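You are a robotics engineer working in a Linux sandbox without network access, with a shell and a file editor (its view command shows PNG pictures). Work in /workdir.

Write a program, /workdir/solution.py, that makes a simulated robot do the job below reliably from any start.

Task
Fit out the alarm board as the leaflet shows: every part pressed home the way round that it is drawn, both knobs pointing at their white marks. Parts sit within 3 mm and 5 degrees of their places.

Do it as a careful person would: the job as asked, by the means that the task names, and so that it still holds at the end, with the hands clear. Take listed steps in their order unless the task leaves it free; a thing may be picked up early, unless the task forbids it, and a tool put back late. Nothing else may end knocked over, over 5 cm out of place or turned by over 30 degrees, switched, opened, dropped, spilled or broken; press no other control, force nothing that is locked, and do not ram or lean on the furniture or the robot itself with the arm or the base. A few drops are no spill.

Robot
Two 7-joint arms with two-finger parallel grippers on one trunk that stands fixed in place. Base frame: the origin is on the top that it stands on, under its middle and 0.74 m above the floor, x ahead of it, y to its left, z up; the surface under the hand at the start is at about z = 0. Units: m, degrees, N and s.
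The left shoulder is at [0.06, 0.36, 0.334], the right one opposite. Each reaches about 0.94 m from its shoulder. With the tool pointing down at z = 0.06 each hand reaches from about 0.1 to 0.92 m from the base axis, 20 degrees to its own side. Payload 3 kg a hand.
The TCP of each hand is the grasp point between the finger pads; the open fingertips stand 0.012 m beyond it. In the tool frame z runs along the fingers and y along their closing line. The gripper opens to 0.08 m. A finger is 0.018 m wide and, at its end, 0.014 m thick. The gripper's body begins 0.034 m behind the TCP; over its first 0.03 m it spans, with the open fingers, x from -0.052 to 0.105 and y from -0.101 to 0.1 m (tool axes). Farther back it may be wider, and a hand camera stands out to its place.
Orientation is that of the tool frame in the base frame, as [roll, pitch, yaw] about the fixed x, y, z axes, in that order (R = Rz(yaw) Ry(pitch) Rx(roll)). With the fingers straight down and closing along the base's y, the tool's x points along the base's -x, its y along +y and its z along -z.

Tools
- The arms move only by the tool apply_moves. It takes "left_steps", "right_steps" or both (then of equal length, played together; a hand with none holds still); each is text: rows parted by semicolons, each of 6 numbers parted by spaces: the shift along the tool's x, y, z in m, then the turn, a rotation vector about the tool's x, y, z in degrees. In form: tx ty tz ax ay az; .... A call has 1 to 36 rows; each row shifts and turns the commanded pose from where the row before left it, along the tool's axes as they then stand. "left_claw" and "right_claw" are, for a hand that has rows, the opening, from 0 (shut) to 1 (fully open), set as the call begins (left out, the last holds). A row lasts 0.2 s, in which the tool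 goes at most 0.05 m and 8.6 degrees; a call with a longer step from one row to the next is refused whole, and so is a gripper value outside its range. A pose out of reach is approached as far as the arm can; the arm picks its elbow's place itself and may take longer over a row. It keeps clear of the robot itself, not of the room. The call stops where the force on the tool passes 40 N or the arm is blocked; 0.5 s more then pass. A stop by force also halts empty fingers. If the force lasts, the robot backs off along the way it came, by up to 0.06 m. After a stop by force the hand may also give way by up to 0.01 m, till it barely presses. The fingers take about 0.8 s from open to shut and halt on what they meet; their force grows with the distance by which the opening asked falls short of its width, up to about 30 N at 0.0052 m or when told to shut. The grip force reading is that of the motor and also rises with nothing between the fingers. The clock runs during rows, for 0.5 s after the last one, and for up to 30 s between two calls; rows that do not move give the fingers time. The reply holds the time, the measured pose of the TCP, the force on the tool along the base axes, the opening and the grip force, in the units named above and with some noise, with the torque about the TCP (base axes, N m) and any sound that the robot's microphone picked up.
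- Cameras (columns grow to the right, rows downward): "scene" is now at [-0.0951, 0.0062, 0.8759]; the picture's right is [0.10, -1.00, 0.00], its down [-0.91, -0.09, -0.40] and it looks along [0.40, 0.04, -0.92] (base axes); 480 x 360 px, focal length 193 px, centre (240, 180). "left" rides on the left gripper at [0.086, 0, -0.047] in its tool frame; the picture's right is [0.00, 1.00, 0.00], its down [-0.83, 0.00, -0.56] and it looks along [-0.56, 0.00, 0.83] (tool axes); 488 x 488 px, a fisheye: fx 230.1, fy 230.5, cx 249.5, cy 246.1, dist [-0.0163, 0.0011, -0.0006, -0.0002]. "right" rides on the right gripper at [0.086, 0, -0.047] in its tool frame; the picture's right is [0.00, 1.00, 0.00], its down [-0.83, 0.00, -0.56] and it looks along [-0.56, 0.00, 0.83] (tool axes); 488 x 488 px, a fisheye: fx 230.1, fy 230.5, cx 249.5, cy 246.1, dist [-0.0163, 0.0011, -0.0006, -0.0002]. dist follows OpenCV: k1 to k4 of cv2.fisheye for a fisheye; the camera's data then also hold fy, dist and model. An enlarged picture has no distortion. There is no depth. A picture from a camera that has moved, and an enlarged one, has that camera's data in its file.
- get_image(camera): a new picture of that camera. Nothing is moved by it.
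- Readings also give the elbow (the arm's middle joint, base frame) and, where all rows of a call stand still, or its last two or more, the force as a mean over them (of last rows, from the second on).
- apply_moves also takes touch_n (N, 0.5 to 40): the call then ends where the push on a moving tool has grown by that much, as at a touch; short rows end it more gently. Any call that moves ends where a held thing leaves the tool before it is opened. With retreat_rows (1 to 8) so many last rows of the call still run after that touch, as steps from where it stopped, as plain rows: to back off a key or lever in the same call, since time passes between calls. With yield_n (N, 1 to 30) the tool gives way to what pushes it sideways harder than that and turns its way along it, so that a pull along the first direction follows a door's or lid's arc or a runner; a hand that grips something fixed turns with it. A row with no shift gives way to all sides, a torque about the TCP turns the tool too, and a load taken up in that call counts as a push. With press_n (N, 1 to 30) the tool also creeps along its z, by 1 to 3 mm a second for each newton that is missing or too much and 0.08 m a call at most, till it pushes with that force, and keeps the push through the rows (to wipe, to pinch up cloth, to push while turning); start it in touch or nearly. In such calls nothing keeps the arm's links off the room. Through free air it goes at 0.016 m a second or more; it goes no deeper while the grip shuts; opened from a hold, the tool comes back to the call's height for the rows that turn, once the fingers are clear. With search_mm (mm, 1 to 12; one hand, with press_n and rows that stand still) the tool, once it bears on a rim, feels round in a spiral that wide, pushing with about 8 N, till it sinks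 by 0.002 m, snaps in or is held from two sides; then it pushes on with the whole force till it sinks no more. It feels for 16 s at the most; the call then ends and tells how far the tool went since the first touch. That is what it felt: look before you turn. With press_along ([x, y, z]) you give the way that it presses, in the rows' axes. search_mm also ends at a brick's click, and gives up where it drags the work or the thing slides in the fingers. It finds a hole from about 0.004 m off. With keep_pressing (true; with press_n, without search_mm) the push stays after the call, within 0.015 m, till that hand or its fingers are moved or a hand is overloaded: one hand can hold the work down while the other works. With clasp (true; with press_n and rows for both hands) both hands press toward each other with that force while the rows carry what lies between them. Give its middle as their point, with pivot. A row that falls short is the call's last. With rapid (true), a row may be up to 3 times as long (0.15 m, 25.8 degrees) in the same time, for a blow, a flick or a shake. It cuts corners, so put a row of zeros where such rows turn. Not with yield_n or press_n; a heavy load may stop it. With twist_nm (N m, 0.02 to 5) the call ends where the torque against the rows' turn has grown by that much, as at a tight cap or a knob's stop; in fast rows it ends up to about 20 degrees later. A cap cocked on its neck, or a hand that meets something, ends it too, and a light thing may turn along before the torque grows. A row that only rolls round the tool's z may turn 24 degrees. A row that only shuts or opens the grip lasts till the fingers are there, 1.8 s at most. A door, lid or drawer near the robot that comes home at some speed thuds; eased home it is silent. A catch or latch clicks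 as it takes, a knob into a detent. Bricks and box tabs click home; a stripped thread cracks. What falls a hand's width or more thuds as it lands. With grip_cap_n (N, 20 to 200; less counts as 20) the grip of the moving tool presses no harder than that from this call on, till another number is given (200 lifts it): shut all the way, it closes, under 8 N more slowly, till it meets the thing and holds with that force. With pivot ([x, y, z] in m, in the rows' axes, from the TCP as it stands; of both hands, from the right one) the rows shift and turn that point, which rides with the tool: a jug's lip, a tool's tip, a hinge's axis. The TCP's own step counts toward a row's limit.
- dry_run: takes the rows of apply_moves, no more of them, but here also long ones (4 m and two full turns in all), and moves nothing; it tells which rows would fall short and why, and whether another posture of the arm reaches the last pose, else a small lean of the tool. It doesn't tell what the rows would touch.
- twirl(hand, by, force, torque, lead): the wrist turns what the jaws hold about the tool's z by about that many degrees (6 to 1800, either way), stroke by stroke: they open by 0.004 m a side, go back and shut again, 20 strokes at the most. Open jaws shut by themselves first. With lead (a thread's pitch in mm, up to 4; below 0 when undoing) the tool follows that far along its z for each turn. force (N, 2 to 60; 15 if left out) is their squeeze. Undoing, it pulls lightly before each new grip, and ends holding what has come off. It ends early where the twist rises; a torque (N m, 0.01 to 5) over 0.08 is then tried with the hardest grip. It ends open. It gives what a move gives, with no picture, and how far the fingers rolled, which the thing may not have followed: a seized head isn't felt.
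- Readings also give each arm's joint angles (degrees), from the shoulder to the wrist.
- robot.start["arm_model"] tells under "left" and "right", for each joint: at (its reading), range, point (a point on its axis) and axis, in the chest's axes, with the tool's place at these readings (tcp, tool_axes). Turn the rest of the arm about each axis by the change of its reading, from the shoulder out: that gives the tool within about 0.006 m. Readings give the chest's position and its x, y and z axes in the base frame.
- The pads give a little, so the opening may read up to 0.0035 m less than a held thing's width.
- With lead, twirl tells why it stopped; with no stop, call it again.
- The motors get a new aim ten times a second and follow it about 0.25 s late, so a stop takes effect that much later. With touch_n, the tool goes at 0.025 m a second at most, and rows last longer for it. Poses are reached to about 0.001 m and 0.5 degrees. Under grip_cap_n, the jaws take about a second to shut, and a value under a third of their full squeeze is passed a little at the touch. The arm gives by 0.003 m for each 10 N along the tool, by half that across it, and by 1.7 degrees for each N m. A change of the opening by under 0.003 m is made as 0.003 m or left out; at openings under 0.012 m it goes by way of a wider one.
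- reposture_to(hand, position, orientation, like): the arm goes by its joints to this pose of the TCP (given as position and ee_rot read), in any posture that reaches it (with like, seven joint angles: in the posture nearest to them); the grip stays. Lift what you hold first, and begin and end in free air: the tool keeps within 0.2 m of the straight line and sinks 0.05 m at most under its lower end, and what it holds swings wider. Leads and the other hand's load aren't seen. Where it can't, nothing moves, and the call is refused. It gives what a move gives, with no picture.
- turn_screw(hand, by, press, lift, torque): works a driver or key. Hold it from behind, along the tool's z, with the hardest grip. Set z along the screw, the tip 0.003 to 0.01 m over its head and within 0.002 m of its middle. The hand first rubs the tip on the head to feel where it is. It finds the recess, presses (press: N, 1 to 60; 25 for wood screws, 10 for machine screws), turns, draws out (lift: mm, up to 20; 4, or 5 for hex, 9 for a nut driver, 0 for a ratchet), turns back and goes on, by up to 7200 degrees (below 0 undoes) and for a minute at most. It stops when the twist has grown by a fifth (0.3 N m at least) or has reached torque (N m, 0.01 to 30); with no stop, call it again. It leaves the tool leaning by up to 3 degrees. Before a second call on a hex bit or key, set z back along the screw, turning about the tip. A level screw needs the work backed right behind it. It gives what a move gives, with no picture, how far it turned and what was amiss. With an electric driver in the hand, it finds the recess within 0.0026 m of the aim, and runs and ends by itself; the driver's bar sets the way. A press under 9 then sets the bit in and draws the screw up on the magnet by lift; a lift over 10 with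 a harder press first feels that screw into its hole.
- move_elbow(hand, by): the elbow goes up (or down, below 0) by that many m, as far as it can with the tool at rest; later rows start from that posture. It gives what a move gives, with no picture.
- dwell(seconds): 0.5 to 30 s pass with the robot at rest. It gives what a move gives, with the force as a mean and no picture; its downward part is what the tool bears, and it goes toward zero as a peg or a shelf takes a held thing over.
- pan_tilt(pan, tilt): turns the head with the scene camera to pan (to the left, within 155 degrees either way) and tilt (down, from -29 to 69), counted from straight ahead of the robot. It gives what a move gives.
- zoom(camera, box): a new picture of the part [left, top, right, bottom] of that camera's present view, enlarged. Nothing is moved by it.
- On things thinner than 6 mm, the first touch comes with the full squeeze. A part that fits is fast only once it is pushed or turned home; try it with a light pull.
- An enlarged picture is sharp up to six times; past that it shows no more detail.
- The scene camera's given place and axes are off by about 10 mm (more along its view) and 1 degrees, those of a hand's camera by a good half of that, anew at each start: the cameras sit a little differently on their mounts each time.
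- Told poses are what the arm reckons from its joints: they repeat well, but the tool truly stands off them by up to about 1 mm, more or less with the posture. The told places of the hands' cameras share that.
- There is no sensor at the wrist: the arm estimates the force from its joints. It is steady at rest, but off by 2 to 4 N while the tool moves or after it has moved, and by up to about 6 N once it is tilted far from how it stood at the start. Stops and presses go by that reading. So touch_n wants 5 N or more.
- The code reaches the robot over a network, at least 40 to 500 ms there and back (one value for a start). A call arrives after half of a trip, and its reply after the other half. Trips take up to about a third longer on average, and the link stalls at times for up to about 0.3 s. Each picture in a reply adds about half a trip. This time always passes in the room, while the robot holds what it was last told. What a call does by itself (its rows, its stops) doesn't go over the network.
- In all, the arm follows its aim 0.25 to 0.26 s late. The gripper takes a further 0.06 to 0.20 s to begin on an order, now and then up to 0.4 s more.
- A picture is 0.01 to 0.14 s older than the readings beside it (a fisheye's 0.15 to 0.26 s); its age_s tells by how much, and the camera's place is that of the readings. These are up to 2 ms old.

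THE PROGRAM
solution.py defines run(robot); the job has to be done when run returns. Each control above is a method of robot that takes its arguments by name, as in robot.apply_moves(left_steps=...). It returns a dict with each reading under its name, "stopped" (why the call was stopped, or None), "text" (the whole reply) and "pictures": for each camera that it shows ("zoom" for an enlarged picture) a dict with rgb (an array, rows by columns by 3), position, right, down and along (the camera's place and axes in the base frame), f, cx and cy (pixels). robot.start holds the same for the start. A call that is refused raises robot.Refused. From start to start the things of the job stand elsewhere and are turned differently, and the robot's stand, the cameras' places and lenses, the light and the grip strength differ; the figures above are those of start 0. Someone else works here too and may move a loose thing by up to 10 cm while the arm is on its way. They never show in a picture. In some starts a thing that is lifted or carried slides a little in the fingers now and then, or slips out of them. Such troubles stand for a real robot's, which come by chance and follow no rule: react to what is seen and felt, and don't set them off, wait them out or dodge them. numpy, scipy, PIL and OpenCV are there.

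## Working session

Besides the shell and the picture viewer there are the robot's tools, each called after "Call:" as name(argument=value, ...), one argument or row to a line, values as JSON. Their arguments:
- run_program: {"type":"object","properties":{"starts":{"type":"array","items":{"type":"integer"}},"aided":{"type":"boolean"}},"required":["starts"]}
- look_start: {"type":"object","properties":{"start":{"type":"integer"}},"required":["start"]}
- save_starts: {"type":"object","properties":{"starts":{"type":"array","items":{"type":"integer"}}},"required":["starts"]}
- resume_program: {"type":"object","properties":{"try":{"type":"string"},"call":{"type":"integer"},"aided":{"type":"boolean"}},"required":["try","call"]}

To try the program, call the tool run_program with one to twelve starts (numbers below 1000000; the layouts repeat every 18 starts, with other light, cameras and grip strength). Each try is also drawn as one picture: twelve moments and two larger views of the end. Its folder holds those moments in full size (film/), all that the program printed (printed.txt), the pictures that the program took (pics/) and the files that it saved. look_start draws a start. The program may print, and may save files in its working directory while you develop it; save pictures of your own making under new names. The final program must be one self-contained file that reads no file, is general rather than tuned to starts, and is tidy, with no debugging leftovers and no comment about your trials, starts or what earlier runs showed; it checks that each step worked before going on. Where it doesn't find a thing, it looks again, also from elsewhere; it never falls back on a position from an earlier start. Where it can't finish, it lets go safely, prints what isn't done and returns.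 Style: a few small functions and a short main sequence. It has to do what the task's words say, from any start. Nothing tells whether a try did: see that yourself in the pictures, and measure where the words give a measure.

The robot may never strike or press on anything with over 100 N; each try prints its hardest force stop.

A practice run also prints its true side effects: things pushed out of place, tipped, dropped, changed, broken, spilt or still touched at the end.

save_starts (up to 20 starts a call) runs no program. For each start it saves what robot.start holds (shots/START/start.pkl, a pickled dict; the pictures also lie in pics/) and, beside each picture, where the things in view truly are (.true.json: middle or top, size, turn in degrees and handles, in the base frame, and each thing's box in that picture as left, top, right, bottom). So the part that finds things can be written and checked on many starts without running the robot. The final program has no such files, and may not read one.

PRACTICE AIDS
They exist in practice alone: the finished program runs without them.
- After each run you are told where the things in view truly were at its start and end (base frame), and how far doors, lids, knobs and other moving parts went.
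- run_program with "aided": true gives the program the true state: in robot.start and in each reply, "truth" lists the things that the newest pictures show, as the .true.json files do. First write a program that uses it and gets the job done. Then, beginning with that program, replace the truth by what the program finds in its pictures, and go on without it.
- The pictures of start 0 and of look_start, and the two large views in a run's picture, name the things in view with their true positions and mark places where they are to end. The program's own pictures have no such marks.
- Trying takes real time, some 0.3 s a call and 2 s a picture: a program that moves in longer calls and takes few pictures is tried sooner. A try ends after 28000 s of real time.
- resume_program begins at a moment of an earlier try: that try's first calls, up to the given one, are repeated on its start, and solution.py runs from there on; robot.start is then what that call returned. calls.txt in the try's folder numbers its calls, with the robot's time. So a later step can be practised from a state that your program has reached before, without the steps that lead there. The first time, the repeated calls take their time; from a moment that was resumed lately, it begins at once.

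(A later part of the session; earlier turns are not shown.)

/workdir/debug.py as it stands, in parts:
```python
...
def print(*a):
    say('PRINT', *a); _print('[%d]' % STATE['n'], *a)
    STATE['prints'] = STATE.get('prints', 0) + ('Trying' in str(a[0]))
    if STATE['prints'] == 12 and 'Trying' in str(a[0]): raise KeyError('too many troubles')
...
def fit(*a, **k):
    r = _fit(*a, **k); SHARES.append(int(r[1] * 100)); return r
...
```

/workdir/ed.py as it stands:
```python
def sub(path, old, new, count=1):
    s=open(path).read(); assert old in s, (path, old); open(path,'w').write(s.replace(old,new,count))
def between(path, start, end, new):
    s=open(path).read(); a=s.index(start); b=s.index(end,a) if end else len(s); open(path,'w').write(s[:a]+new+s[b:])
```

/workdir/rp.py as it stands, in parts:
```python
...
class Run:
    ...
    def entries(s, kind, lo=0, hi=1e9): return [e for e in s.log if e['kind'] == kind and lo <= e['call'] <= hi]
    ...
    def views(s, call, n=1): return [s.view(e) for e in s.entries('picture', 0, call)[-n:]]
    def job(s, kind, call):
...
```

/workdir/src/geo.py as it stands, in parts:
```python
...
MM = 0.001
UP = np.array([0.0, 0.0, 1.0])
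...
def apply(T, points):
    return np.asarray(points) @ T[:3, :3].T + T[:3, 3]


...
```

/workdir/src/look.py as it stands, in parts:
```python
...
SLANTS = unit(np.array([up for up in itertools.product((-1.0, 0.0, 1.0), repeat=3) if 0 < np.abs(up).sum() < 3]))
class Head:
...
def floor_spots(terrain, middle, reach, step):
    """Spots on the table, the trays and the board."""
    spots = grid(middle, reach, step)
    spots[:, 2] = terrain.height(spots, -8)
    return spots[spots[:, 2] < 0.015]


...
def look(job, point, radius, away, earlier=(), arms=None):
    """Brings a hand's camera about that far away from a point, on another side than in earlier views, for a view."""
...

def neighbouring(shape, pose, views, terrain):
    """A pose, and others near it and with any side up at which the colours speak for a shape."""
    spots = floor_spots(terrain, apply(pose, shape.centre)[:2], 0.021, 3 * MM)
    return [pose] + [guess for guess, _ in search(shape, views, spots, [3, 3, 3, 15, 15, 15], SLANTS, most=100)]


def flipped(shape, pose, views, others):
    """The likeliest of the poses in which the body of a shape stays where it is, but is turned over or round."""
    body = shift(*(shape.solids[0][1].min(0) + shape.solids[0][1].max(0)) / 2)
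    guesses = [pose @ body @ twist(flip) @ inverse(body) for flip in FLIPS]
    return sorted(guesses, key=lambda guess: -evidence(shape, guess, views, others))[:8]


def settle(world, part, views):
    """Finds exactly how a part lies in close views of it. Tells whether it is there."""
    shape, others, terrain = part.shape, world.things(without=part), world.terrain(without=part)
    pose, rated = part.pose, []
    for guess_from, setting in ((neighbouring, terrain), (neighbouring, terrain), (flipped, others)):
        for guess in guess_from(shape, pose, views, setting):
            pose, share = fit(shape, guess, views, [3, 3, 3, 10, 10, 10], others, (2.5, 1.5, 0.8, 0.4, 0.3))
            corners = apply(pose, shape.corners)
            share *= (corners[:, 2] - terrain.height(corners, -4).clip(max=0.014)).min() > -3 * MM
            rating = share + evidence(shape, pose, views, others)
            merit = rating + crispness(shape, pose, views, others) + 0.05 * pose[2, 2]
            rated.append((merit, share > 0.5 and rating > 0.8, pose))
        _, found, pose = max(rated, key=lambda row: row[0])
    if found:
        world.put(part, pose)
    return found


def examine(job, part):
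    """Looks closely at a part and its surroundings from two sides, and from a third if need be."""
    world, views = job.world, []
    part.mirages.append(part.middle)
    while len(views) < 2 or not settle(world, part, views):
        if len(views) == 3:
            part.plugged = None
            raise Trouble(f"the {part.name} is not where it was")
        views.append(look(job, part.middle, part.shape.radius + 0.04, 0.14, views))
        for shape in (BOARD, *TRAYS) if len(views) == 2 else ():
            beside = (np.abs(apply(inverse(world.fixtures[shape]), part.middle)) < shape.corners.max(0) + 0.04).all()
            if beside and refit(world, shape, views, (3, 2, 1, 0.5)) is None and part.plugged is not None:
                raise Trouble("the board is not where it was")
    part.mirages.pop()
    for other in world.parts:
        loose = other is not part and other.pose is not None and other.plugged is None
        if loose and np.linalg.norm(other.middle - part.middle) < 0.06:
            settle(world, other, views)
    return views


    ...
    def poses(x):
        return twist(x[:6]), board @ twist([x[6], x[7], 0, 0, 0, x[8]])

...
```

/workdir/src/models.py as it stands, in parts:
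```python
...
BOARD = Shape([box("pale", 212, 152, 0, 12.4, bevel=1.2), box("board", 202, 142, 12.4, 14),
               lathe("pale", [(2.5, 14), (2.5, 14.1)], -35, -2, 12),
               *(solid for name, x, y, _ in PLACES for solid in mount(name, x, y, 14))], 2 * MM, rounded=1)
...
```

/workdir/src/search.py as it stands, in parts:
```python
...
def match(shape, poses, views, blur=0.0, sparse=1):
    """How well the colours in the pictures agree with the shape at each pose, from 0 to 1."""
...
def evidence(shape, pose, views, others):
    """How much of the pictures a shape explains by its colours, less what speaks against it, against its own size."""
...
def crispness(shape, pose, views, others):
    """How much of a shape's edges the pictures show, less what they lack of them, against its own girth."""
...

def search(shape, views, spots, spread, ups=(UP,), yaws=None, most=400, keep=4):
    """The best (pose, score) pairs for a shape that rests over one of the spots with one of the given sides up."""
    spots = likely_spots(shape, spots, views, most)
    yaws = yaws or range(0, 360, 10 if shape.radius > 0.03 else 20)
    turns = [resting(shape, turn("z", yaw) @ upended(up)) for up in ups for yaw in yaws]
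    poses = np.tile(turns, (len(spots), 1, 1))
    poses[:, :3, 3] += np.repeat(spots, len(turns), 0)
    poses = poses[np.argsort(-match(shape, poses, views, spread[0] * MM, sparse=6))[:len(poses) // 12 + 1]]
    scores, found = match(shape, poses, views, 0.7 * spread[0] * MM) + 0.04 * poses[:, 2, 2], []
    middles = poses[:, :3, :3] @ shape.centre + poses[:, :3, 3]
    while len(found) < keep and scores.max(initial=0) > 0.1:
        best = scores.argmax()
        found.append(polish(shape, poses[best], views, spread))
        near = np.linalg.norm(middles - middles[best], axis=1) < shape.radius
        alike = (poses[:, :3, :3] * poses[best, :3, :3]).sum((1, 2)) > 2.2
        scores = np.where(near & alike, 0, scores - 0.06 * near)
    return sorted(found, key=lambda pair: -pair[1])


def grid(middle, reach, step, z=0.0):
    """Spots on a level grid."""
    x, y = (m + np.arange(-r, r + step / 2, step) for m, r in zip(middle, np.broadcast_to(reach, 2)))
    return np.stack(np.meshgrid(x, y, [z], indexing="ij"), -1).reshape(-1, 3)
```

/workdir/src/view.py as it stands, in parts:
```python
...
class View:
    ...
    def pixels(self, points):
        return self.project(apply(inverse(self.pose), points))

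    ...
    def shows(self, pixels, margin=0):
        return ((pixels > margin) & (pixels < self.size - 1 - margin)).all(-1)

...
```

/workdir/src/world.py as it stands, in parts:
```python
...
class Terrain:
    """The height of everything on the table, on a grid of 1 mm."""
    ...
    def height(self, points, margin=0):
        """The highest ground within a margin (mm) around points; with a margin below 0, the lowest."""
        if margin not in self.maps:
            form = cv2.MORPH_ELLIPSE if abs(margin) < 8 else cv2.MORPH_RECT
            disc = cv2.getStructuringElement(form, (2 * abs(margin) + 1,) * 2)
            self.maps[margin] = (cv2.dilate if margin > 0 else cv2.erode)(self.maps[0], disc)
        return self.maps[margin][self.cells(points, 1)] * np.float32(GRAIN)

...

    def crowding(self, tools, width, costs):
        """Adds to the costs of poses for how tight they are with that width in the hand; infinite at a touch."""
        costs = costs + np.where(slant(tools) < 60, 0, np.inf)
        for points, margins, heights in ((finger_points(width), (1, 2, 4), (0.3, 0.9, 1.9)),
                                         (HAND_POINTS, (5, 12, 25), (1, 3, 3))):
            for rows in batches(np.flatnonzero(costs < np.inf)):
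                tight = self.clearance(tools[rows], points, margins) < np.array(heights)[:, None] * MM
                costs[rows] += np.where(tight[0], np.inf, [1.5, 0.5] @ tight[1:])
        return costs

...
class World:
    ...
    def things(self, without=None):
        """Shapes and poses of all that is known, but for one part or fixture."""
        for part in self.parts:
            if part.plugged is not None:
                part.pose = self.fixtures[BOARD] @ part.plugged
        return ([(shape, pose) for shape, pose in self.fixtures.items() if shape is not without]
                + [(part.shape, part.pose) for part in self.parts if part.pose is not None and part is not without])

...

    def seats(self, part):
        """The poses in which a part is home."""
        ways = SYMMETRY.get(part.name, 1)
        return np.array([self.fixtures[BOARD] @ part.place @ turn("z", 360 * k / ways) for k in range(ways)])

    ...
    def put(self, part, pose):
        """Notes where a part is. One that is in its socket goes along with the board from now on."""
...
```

View /workdir/tmp/o.png

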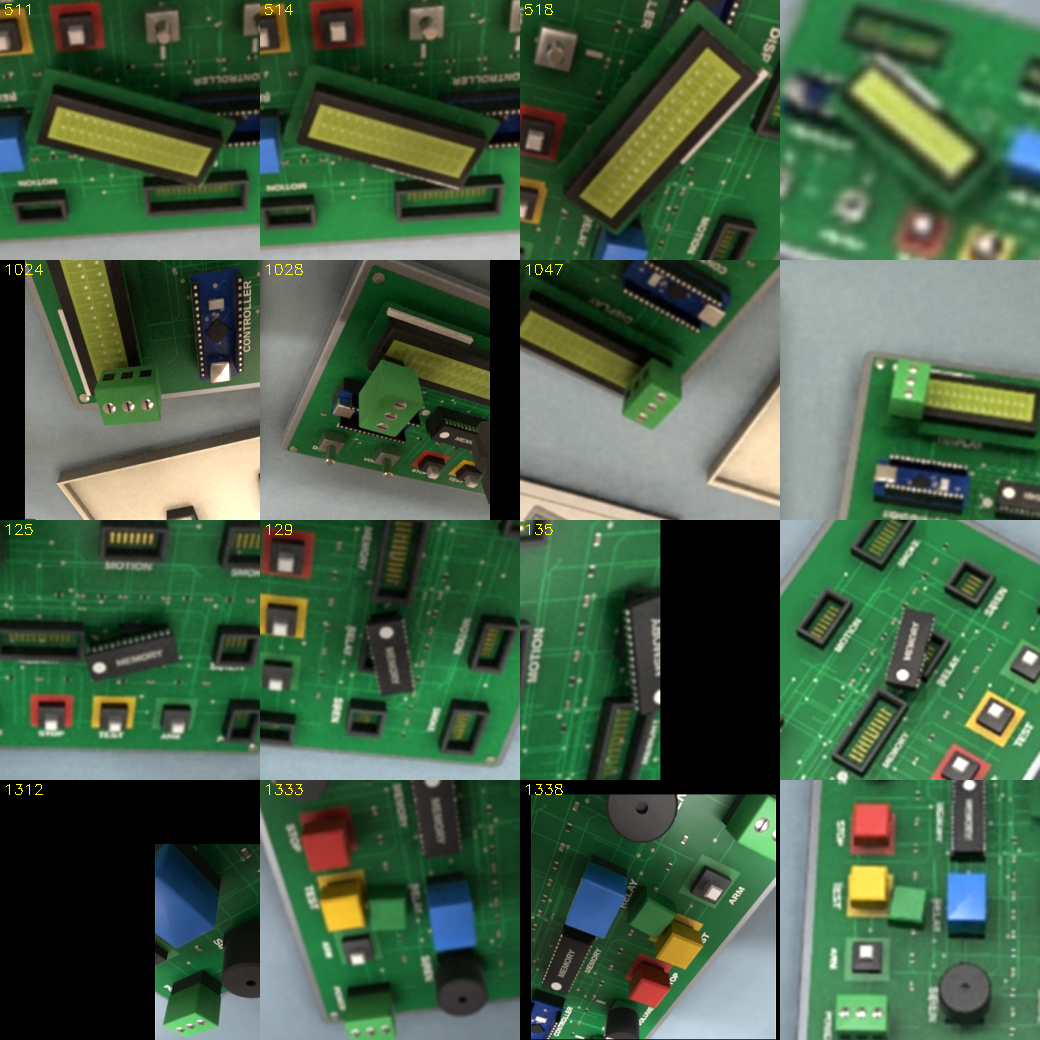

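```bash
cd /workdir && python3 - <<'E'
from ed import *
sub('src/world.py','    def crowding(self, tools','''    def admits(self, shape, poses):
        """Whether a shape can be in poses: the bulk of it must not lie under the ground."""
        core = shape.centre + 0.6 * (shape.edges[::len(shape.edges) // 24, 0] - shape.centre)
        placed = np.float32(core @ poses[:, :3, :3].transpose(0, 2, 1) + poses[:, None, :3, 3])
        return (placed[..., 2] < self.height(placed) - MM).mean(1) < 0.15

    def crowding(self, tools''')
sub('src/world.py','    def seats(self, part):','''    def assembly(self, without):
        """The heights of the board alone, with the parts that are in it."""
        parts = [(part.shape, part.pose) for part in self.parts if part.plugged is not None and part is not without]
        return Terrain(np.zeros_like(self.ground), [(BOARD, self.fixtures[BOARD]), *parts])

    def seats(self, part):''')
sub('src/search.py','most=400, keep=4):','most=400, keep=4, terrain=None):')
sub('src/search.py','    scores, found = match(shape, poses, views, 0.7','    poses = poses[terrain.admits(shape, poses)] if terrain else poses\n    scores, found = match(shape, poses, views, 0.7')
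between('src/look.py','def neighbouring(','def flipped(','''def neighbouring(shape, pose, views, terrain):
    """A pose, and others near it and with any side up at which the colours speak for a shape."""
    spots = floor_spots(terrain, apply(pose, shape.centre)[:2], 0.021, 3 * MM)
    return [pose] + [guess for guess, _ in search(shape, views, spots, [3, 3, 3, 15, 15, 15], SLANTS, most=100)]


def perched(shape, pose, views, assembly, reach=0.024):
    """Poses within reach of a pose at which a shape may lie on the board, or on top of what is in it."""
    spots = grid(apply(pose, shape.centre)[:2], reach, 4 * MM)
    low, high = (assembly.height(spots, margin)[:, None] + 2 * MM for margin in (-4, 8))
    levels = np.array([14, 22, 30, 38]) * MM
    spots = (spots[:, None] + levels[:, None] * UP)[(levels > low - 6 * MM) & (levels < high + 2 * MM)]
    size = int(reach / 0.024)
    found = search(shape, views, spots, [3, 3, 3, 15, 15, 15], SLANTS, None, 150 * size, 1 + 2 * size, assembly)
    return [guess for guess, _ in found]


''')
between('src/look.py','def settle(','def examine(','''def settle(world, part, views, guesses=()):
    """Finds exactly how a part lies in close views of it, near its place or near guesses. Tells whether it is there."""
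    shape, others = part.shape, world.things(without=part)
    terrain, assembly, rated = world.terrain(without=part), world.assembly(without=part), []

    def best_of(poses):
        for guess in poses:
            pose, share = fit(shape, guess, views, [3, 3, 3, 10, 10, 10], others, (2.5, 1.5, 0.8, 0.4, 0.3))
            corners = apply(pose, shape.corners)
            share *= (corners[:, 2] - terrain.height(corners, -4).clip(max=0.014)).min() > -3 * MM
            share *= assembly.admits(shape, pose[None])[0]
            rating = share + evidence(shape, pose, views, others)
            merit = rating + crispness(shape, pose, views, others) + 0.05 * pose[2, 2]
            rated.append((merit, share > 0.5 and rating > 0.8, pose))
        return max(rated, key=lambda row: row[0])[1:]
    found, pose = best_of([*guesses] or neighbouring(shape, part.pose, views, terrain))
    for guess_from, setting in ((perched, assembly), (neighbouring, terrain), (flipped, others)):
        found, pose = best_of(guess_from(shape, pose, views, setting))
    if found:
        world.put(part, pose)
    return found


''')
E
cat > t37.py <<'E'
from rp import *
import time
for name,call,key,n in (('028_start203',514,'display',2),('028_start203',518,'display',2),('028_start206',1004,'terminal',2),('028_start206',1028,'terminal',2),('028_start207',125,'memory',2),('028_start207',129,'memory',2),('028_start205',1333,'green key',2),('028_start205',1147,'green key',2),('028_start201',1261,'knob',2)):
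    R=Run(name); j,_=R.job('settle' if key=='knob' else 'find_parts',call-2); w=j.world
    p=[q for q in w.parts if key in q.name and q.plugged is None][0]; V=R.views(call,n)
    c=[x for e in R.entries('picture',call-10,call+400) for x in e['pic']['truth'] if key in x['name']][0]['centre']
    t=time.time(); B=w.fixtures[BOARD]; w.things()
    if key=='knob': f=settle(w,p,V)
    else:
        p.pose=None; G=perched(p.shape,B,V,w.assembly(p),0.12); t1=time.time()-t
        f=settle(w,p,V,[w.seats(p)[0]]+G)
    print(name,call,key,f,'true',np.array(c)*1e3,'got',p.pose is not None and p.middle*1e3,'guess errs',[int(np.linalg.norm(apply(g,p.shape.centre)-c)*1e3) for g in G],'%.0fs %.0fs'%(t1,time.time()-t),'sees',[bool(v.shows(v.pixels(np.array(c)))) for v in V],flush=True)
E
python3 - < t37.py
```

```text
028_start203 514 display True true [319.  54.  35.] got [318.75  53.85  35.6 ] guess errs [3, 2, 44, 44, 89, 107, 104, 90, 112, 97, 52] 11s 20s sees [True, True]
028_start203 518 display True true [319.  54.  35.] got [319.53  53.63  34.88] guess errs [49, 52, 89, 23, 31, 113, 78, 88, 96, 89, 49] 9s 19s sees [True, True]
028_start206 1004 terminal True true [403. -80.  44.] got [401.64 -79.51  44.12] guess errs [0, 160, 163, 152, 144, 69, 156, 62, 102, 144, 20] 5s 9s sees [True, True]
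028_start206 1028 terminal True true [403. -80.  44.] got [402.63 -79.62  43.62] guess errs [0, 67, 86, 69, 105, 69, 80, 32, 79, 78, 57] 4s 9s sees [True, True]
028_start207 125 memory True true [288.  20.  28.] got [257.95  44.19  30.57] guess errs [74, 57, 64, 43, 39, 40, 18, 22, 49, 5, 69] 4s 7s sees [True, True]
028_start207 129 memory True true [288.  20.  28.] got [288.26  19.86  28.45] guess errs [72, 1, 70, 70, 5, 64, 63, 41, 42, 46, 91] 3s 7s sees [True, True]
028_start205 1333 green key True true [226.  31.  20.] got [352.5   60.89  20.87] guess errs [50, 133, 71, 102, 130, 132, 65, 6, 129, 43, 100] 2s 4s sees [False, True]
028_start205 1147 green key True true [226.  31.  20.] got [192.23  48.44  47.07] guess errs [53, 74, 50, 133, 72, 64, 103, 129, 130, 91, 91] 1s 3s sees [False, True]
028_start201 1261 knob True true [365. -43.  24.] got [364.62 -42.66  22.28] guess errs [205, 232, 198, 98, 130, 136, 110, 104, 99, 97, 103] 1s 5s sees [True, True]
```

```bash
cd /workdir && ls && wc -l src/*.py
```

```text
base.py
bench.py
build.sh
cat.py
debug.py
drops.py
ed.py
exp4.py
exp5.py
exp6.py
exp7.py
exp8.py
mem.py
mont.py
old
pics
psim.py
rp.py
runs
shots
solution.py
src
start0
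stat1.py
stat2.py
t11.py
t12.py
t13.py
t14.py
t15.py
t16.py
t17.py
t20.py
t21.py
t22.py
t23.py
t24.py
t25.py
t26.py
t27.py
t28.py
t30.py
t31.py
t32.py
t33.py
t34.py
t35.py
t36.py
t37.py
t9.py
tmp
tools.py
tr.sh
trace.txt
  184 src/arm.py
   95 src/fit.py
  105 src/geo.py
  295 src/job.py
   73 src/kinem.py
  289 src/look.py
  101 src/models.py
  185 src/plan.py
  113 src/search.py
  100 src/shape.py
  116 src/view.py
  159 src/world.py
 1815 total
```

```bash
cd /workdir && cat src/look.py
```

```text
from arm import *
from search import *
# ---------------------------------------------------------------- finding things

SIDES = np.r_[np.eye(3), -np.eye(3)]
FLIPS = np.c_[np.zeros((24, 3)), Rotation.create_group("O").as_rotvec()]
SLANTS = unit(np.array([up for up in itertools.product((-1.0, 0.0, 1.0), repeat=3) if 0 < np.abs(up).sum() < 3]))


class Head:
    """The scene camera."""

    def __init__(self, robot):
        robot.pan_tilt(pan=0, tilt=62)
        self.robot, self.correction, self.calibrated = robot, np.eye(4), False
        self.whole = View(robot.get_image(camera="scene")["pictures"]["scene"], 1.0)
        self.table_colour = self.whole.colour_at(grid((0.14, 0), (0.05, 0.2), 0.01))

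    def picture(self, points, zoom):
        """A view of the area that some points span, pieced together from enlarged pictures."""
        size = self.whole.size
        pixels, tile = self.whole.correct(self.correction).pixels(points).clip(0, size), size // zoom
        counts = np.ceil(np.ptp(pixels, axis=0) / tile).astype(int)
        corner = np.clip((pixels.min(0) + pixels.max(0) - counts * tile) / 2, 0, size - counts * tile).astype(int)
        tiles = [[enlarge(self.robot, "scene", np.r_[corner + tile * (i, j), corner + tile * (i + 1, j + 1)])
                  for i in range(counts[0])] for j in range(counts[1])]
        rgb = np.vstack([np.hstack([picture["rgb"] for picture in row]) for row in tiles])
        return View({**tiles[0][0], "rgb": rgb}, 0.95).correct(self.correction).balance(self.table_colour)


def map_ground(world, view):
    """Finds the bare table, the walls at its far and right edges, and the cloths on it."""
    spots = grid(CORNER + CELLS * MM / 2, CELLS * MM / 2 - MM, 2 * MM)
    pixels, size = view.pixels(spots), tuple(CELLS // 2)
    masks = (view.shows(pixels) & (view.resembles(pixels, COLOURS.index(name)) > 0.5) for name in ("table", "cloth"))
    table, cloth = (np.uint8(broad(mask.reshape(size), 3)) for mask in masks)
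    far, (right, left) = np.flatnonzero(table.sum(1) > 100)[-1], np.flatnonzero(table.sum(0) > 60)[[0, -1]]
    heights = np.where(cloth, np.minimum(0.014 + MM * cv2.distanceTransform(cloth, cv2.DIST_L2, 3), 0.035), 0)
    heights[:, left + 20:], heights[far - 5:], heights[:, :right + 5] = 0.035, 2, 2
    world.ground = heights.astype(np.float32).repeat(2, 0).repeat(2, 1)
    world.bare = spots[cv2.erode(table, np.ones((9, 9))).ravel() > 0][::20]


def find_fixtures(world, view):
    """Finds the leaflet, the board and the trays."""
    for shape in (LEAFLET, BOARD, *TRAYS):
        if shape is LEAFLET:
            spots, yaws = grid((0.62, 0), (0.2, 0.45), 0.012), range(-120, -59, 5)
        else:
            spots, yaws = grid((0.36, 0), (0.26, 0.6), 0.012), None
        found = search(shape, [view], spots, [10, 10, 4, 0.3, 0.3, 5], yaws=yaws, most=2500)
        if not found or found[0][1] < 0.3:
            raise Trouble("the leaflet, the board or a tray is not to be seen")
        pose = found[0][0]
        if shape is not LEAFLET:
            poses = [pose, pose @ turn("z", 180)] + ([world.fixtures[shape]] if shape in world.fixtures else [])
            fits = [fit(shape, pose, [view], [8, 8, 5, 0.3, 0.3, 3], blurs=(8, 5, 3, 2)) for pose in poses]
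            pose = max(fits, key=lambda pair: pair[1] + match(shape, pair[0][None], [view])[0])[0]
        world.fixtures[shape] = level(pose)
        view.discount(shape, world.fixtures[shape])


def overview(job):
    """Finds the large things with the scene camera."""
    job.use(None)
    view = job.head.picture(grid((0.45, 0), (0.45, 0.9), 0.15), 2)
    map_ground(job.world, view)
    find_fixtures(job.world, view)


def refit(world, shape, views, blurs):
    """Fits the board or a tray anew, near where it was. Gives its pose in these views, or None."""
    pose, share = fit(shape, world.fixtures[shape], views, [3, 3, 1, 0.3, 0.3, 1], world.things(without=shape), blurs)
    if share > 0.5:
        world.fixtures[shape] = level(pose)
        return pose


def floor_spots(terrain, middle, reach, step):
    """Spots on the table, the trays and the board."""
    spots = grid(middle, reach, step)
    spots[:, 2] = terrain.height(spots, -8)
    return spots[spots[:, 2] < 0.015]


def glimpses(part, view, spots, others):
    """Places where a view may show a part: how much speaks for each, how well its colours agree, and the pose."""
    shape = part.shape
    for ups, keep in (([UP], 4), (SIDES[SIDES[:, 2] < 1], 5)):
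        for pose, _ in search(shape, [view], spots, [3, 3, 3, 15, 15, 15], ups, most=600, keep=keep):
            pose, share = fit(shape, pose, [view], [2, 2, 2, 8, 8, 8], others, (2, 1, 1))
            score = match(shape, pose[None], [view])[0]
            doubt = sum(np.linalg.norm(apply(pose, shape.centre) - spot) < 0.015 for spot in part.mirages)
            if score * share > 0.22 and doubt < 2:
                weight = score * share * evidence(shape, pose, [view], others) * shape.radius ** 2
                yield min(weight, 3.1e-5) if doubt else weight, score, pose


def find_parts(world, view, parts):
    """Looks for parts all over a view. The clearest are taken first, so that nothing is taken for two parts."""
    for part in parts:
        part.pose = None
    others = world.things()
    for shape, pose in others:
        view.discount(shape, pose, *((0.3, False) if shape is BOARD or shape in TRAYS else ()))
    spots = floor_spots(world.terrain(), (0.39, 0), (0.31, 0.75), 4 * MM)
    spots = spots[view.shows(view.pixels(spots))]
    for least in (9e-5, 3e-5):
        found = [(*row, shape) for shape, part in {part.shape: part for part in parts if part.pose is None}.items()
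                 for row in glimpses(part, view, spots, others) if row[0] > least]
        for _, score, pose, shape in sorted(found, key=lambda row: -row[0]):
            part = next((part for part in parts if part.shape is shape and part.pose is None), None)
            if part and match(shape, pose[None], [view])[0] > 0.85 * score:
                part.pose = pose
                view.discount(shape, pose)


def survey(job):
    """Finds everything anew with the scene camera."""
    overview(job)
    world = job.world
    view = job.head.picture(grid((0.33, 0), (0.28, 0.6), 0.04), 6)
    for shape in (BOARD, *TRAYS):
        refit(world, shape, [view], (6, 4, 2, 1.5, 1))
    find_parts(world, view, [part for part in world.parts if part.plugged is None])


def hunt(job, part):
    """Looks for a part with the hands' cameras: first where it was last, on the board and behind the shoulders."""
    world = job.world
    hidden = [[0.15, -0.36, 0], [0.15, 0.36, 0]]
    likely = np.array(hidden if part.lost_at is None else [part.lost_at, world.fixtures[BOARD][:3, 3]])
    spots = floor_spots(world.terrain(), (0.36, 0), (0.24, 0.64), 0.16)
    for spot in [*likely, *sorted(spots, key=lambda spot: np.linalg.norm(likely - spot, axis=1).min())]:
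        with contextlib.suppress(Trouble):
            view = look(job, spot * [1, 1, 0], 0.14, 0.26)
            find_parts(world, view, [other for other in world.parts if other.pose is None])
        if part.pose is not None:
            return
    part.pose, part.mirages = world.seats(part)[0], []  # it may be in its socket


def look(job, point, radius, away, earlier=(), arms=None):
    """Brings a hand's camera about that far away from a point, on another side than in earlier views, for a view."""
    tools, costs = [], []
    for lean, sight, farther in itertools.product((0, -20, 20, -40), (10, 30, 45), (1, 1.25, 1.6)):
        spot = job.arms[0].camera[:3, 3] + farther * away * turn("y", -sight)[:3, 2]
        for yaw in range(0, 360, 24):
            tools.append(shift(*point) @ turn("z", yaw) @ turn("y", lean) @ DOWN @ shift(*-spot))
            costs.append(abs(lean) / 60 + abs(sight - lean - 32) / 30 + 2 * (farther - 1))
    tools, costs, terrain = np.array(tools), np.array(costs), job.world.terrain()
    sights = unit((tools @ job.arms[0].camera)[:, :3, 3] - point)
    for view in earlier:
        costs += 4 * np.exp(-np.sum((sights - unit(view.pose[:3, 3] - point)) ** 2, 1) / 0.35)
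    costs += 60 * terrain.height(point + np.linspace(0.02, 0.07, 6)[:, None, None] * sights, 4).clip(max=0.04).mean(0)
    near, far = terrain.clearance(tools, np.r_[HAND_POINTS, finger_points(0.08)], (25, 45))
    costs += np.where(near < 0.02, np.inf, far < 0.025)
    for _, arm, _, joints in job.choices(arms or job.arms, tools, costs, terrain, Arm.reach)[:3]:
        job.use(arm)
        if arm.width < 0.07:
            arm.grip(0.08)
        with contextlib.suppress(NoWay):
            arm.travel(joints, terrain)
            return arm.picture(point, radius)
    raise Trouble("no camera gets near enough")


def neighbouring(shape, pose, views, terrain):
    """A pose, and others near it and with any side up at which the colours speak for a shape."""
    spots = floor_spots(terrain, apply(pose, shape.centre)[:2], 0.021, 3 * MM)
    return [pose] + [guess for guess, _ in search(shape, views, spots, [3, 3, 3, 15, 15, 15], SLANTS, most=100)]


def perched(shape, pose, views, assembly, reach=0.024):
    """Poses within reach of a pose at which a shape may lie on the board, or on top of what is in it."""
    spots = grid(apply(pose, shape.centre)[:2], reach, 4 * MM)
    low, high = (assembly.height(spots, margin)[:, None] + 2 * MM for margin in (-4, 8))
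    levels = np.array([14, 22, 30, 38]) * MM
    spots = (spots[:, None] + levels[:, None] * UP)[(levels > low - 6 * MM) & (levels < high + 2 * MM)]
    size = int(reach / 0.024)
    found = search(shape, views, spots, [3, 3, 3, 15, 15, 15], SLANTS, None, 150 * size, 1 + 2 * size, assembly)
    return [guess for guess, _ in found]


def flipped(shape, pose, views, others):
    """The likeliest of the poses in which the body of a shape stays where it is, but is turned over or round."""
    body = shift(*(shape.solids[0][1].min(0) + shape.solids[0][1].max(0)) / 2)
    guesses = [pose @ body @ twist(flip) @ inverse(body) for flip in FLIPS]
    return sorted(guesses, key=lambda guess: -evidence(shape, guess, views, others))[:8]


def settle(world, part, views, guesses=()):
    """Finds exactly how a part lies in close views of it, near its place or near guesses. Tells whether it is there."""
    shape, others = part.shape, world.things(without=part)
    terrain, assembly, rated = world.terrain(without=part), world.assembly(without=part), []

    def best_of(poses):
        for guess in poses:
            pose, share = fit(shape, guess, views, [3, 3, 3, 10, 10, 10], others, (2.5, 1.5, 0.8, 0.4, 0.3))
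            corners = apply(pose, shape.corners)
            share *= (corners[:, 2] - terrain.height(corners, -4).clip(max=0.014)).min() > -3 * MM
            share *= assembly.admits(shape, pose[None])[0]
            rating = share + evidence(shape, pose, views, others)
            merit = rating + crispness(shape, pose, views, others) + 0.05 * pose[2, 2]
            rated.append((merit, share > 0.5 and rating > 0.8, pose))
        return max(rated, key=lambda row: row[0])[1:]
    found, pose = best_of([*guesses] or neighbouring(shape, part.pose, views, terrain))
    for guess_from, setting in ((perched, assembly), (neighbouring, terrain), (flipped, others)):
        found, pose = best_of(guess_from(shape, pose, views, setting))
    if found:
        world.put(part, pose)
    return found


def examine(job, part):
    """Looks closely at a part and its surroundings from two sides, and from a third if need be."""
    world, views = job.world, []
    part.mirages.append(part.middle)
    while len(views) < 2 or not settle(world, part, views):
        if len(views) == 3:
            part.plugged = None
            raise Trouble(f"the {part.name} is not where it was")
        views.append(look(job, part.middle, part.shape.radius + 0.04, 0.14, views))
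        for shape in (BOARD, *TRAYS) if len(views) == 2 else ():
            beside = (np.abs(apply(inverse(world.fixtures[shape]), part.middle)) < shape.corners.max(0) + 0.04).all()
            if beside and refit(world, shape, views, (3, 2, 1, 0.5)) is None and part.plugged is not None:
                raise Trouble("the board is not where it was")
    part.mirages.pop()
    for other in world.parts:
        loose = other is not part and other.pose is not None and other.plugged is None
        if loose and np.linalg.norm(other.middle - part.middle) < 0.06:
            settle(world, other, views)
    return views


# ---------------------------------------------------------------- calibration

def sight_board(view, guess):
    """The board's pose in a view of a camera that may sit some way off its told place."""
    poses = [polish(BOARD, guess, [view], [8, 8, 8, 1, 1, 2])[0]]
    poses += [pose for pose, _ in search(BOARD, [view], grid(guess[:2, 3], 0.048, 0.008), [7, 7, 8, 1, 1, 5], keep=2)]
    fits = [fit(BOARD, pose, [view], [5, 5, 8, 2, 2, 3], blurs=(4, 3, 2, 1, 0.5, 0.3)) for pose in poses]
    pose, share = max(fits, key=lambda pair: pair[1])
    return pose if share > 0.55 else None


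def hand_eye(sightings, board):
    """The camera's correction and the board's pose that agree best with (view, points on the board, their pixels)."""
    def poses(x):
        return twist(x[:6]), board @ twist([x[6], x[7], 0, 0, 0, x[8]])

    def misses(x):
        correction, pose = poses(x)
        return np.concatenate([x[:6] / 0.03] + [(view.correct(correction).pixels(apply(pose, points)) - pixels).ravel()
                                                / view.scale / MM for view, points, pixels in sightings])
    result = least_squares(misses, np.zeros(9), loss="soft_l1", f_scale=0.5)
    if result.fun.std() > 0.8:
        raise Trouble("the views of the board do not agree")
    return poses(result.x)


def calibrate_hand(job, arm):
    """Finds where a hand's camera sits from views of the board."""
    world, views, sightings = job.world, [], []
    marks = grid((0, 0), (0.09, 0.045), 0.045, 0.02)
    for x, y in ((0, 0), (0.04, 0), (-0.04, 0), (0, 0.02), (0, -0.02)):
        radius, away = (0.08, 0.15) if views else (0.14, 0.24)
        view = look(job, apply(world.fixtures[BOARD], [x, y, 0.02]), radius, away, views[1:], [arm])
        if not views:
            arm.table_colour = view.colour_at(world.bare)
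            view.balance(arm.table_colour)
        views.append(view)
        pose = sight_board(view, world.fixtures[BOARD])
        if pose is not None:
            pixels = view.pixels(apply(pose, marks))
            sightings.append((view, marks[view.shows(pixels)], pixels[view.shows(pixels)]))
            arm.correction, world.fixtures[BOARD] = hand_eye(sightings, level(pose))
    if len(sightings) < 4:
        raise Trouble("the board is not seen well")


def calibrate_head(job):
    """Finds where the scene camera sits from the board as the hands have seen it."""
    job.use(None)
    board = job.world.fixtures[BOARD]
    pose = sight_board(job.head.picture(grid(board[:2, 3], 0.14, 0.14), 6), board)
    if pose is None:
        raise Trouble("the board is not where it was")
    job.head.correction, job.head.calibrated = board @ inverse(pose) @ job.head.correction, True
```

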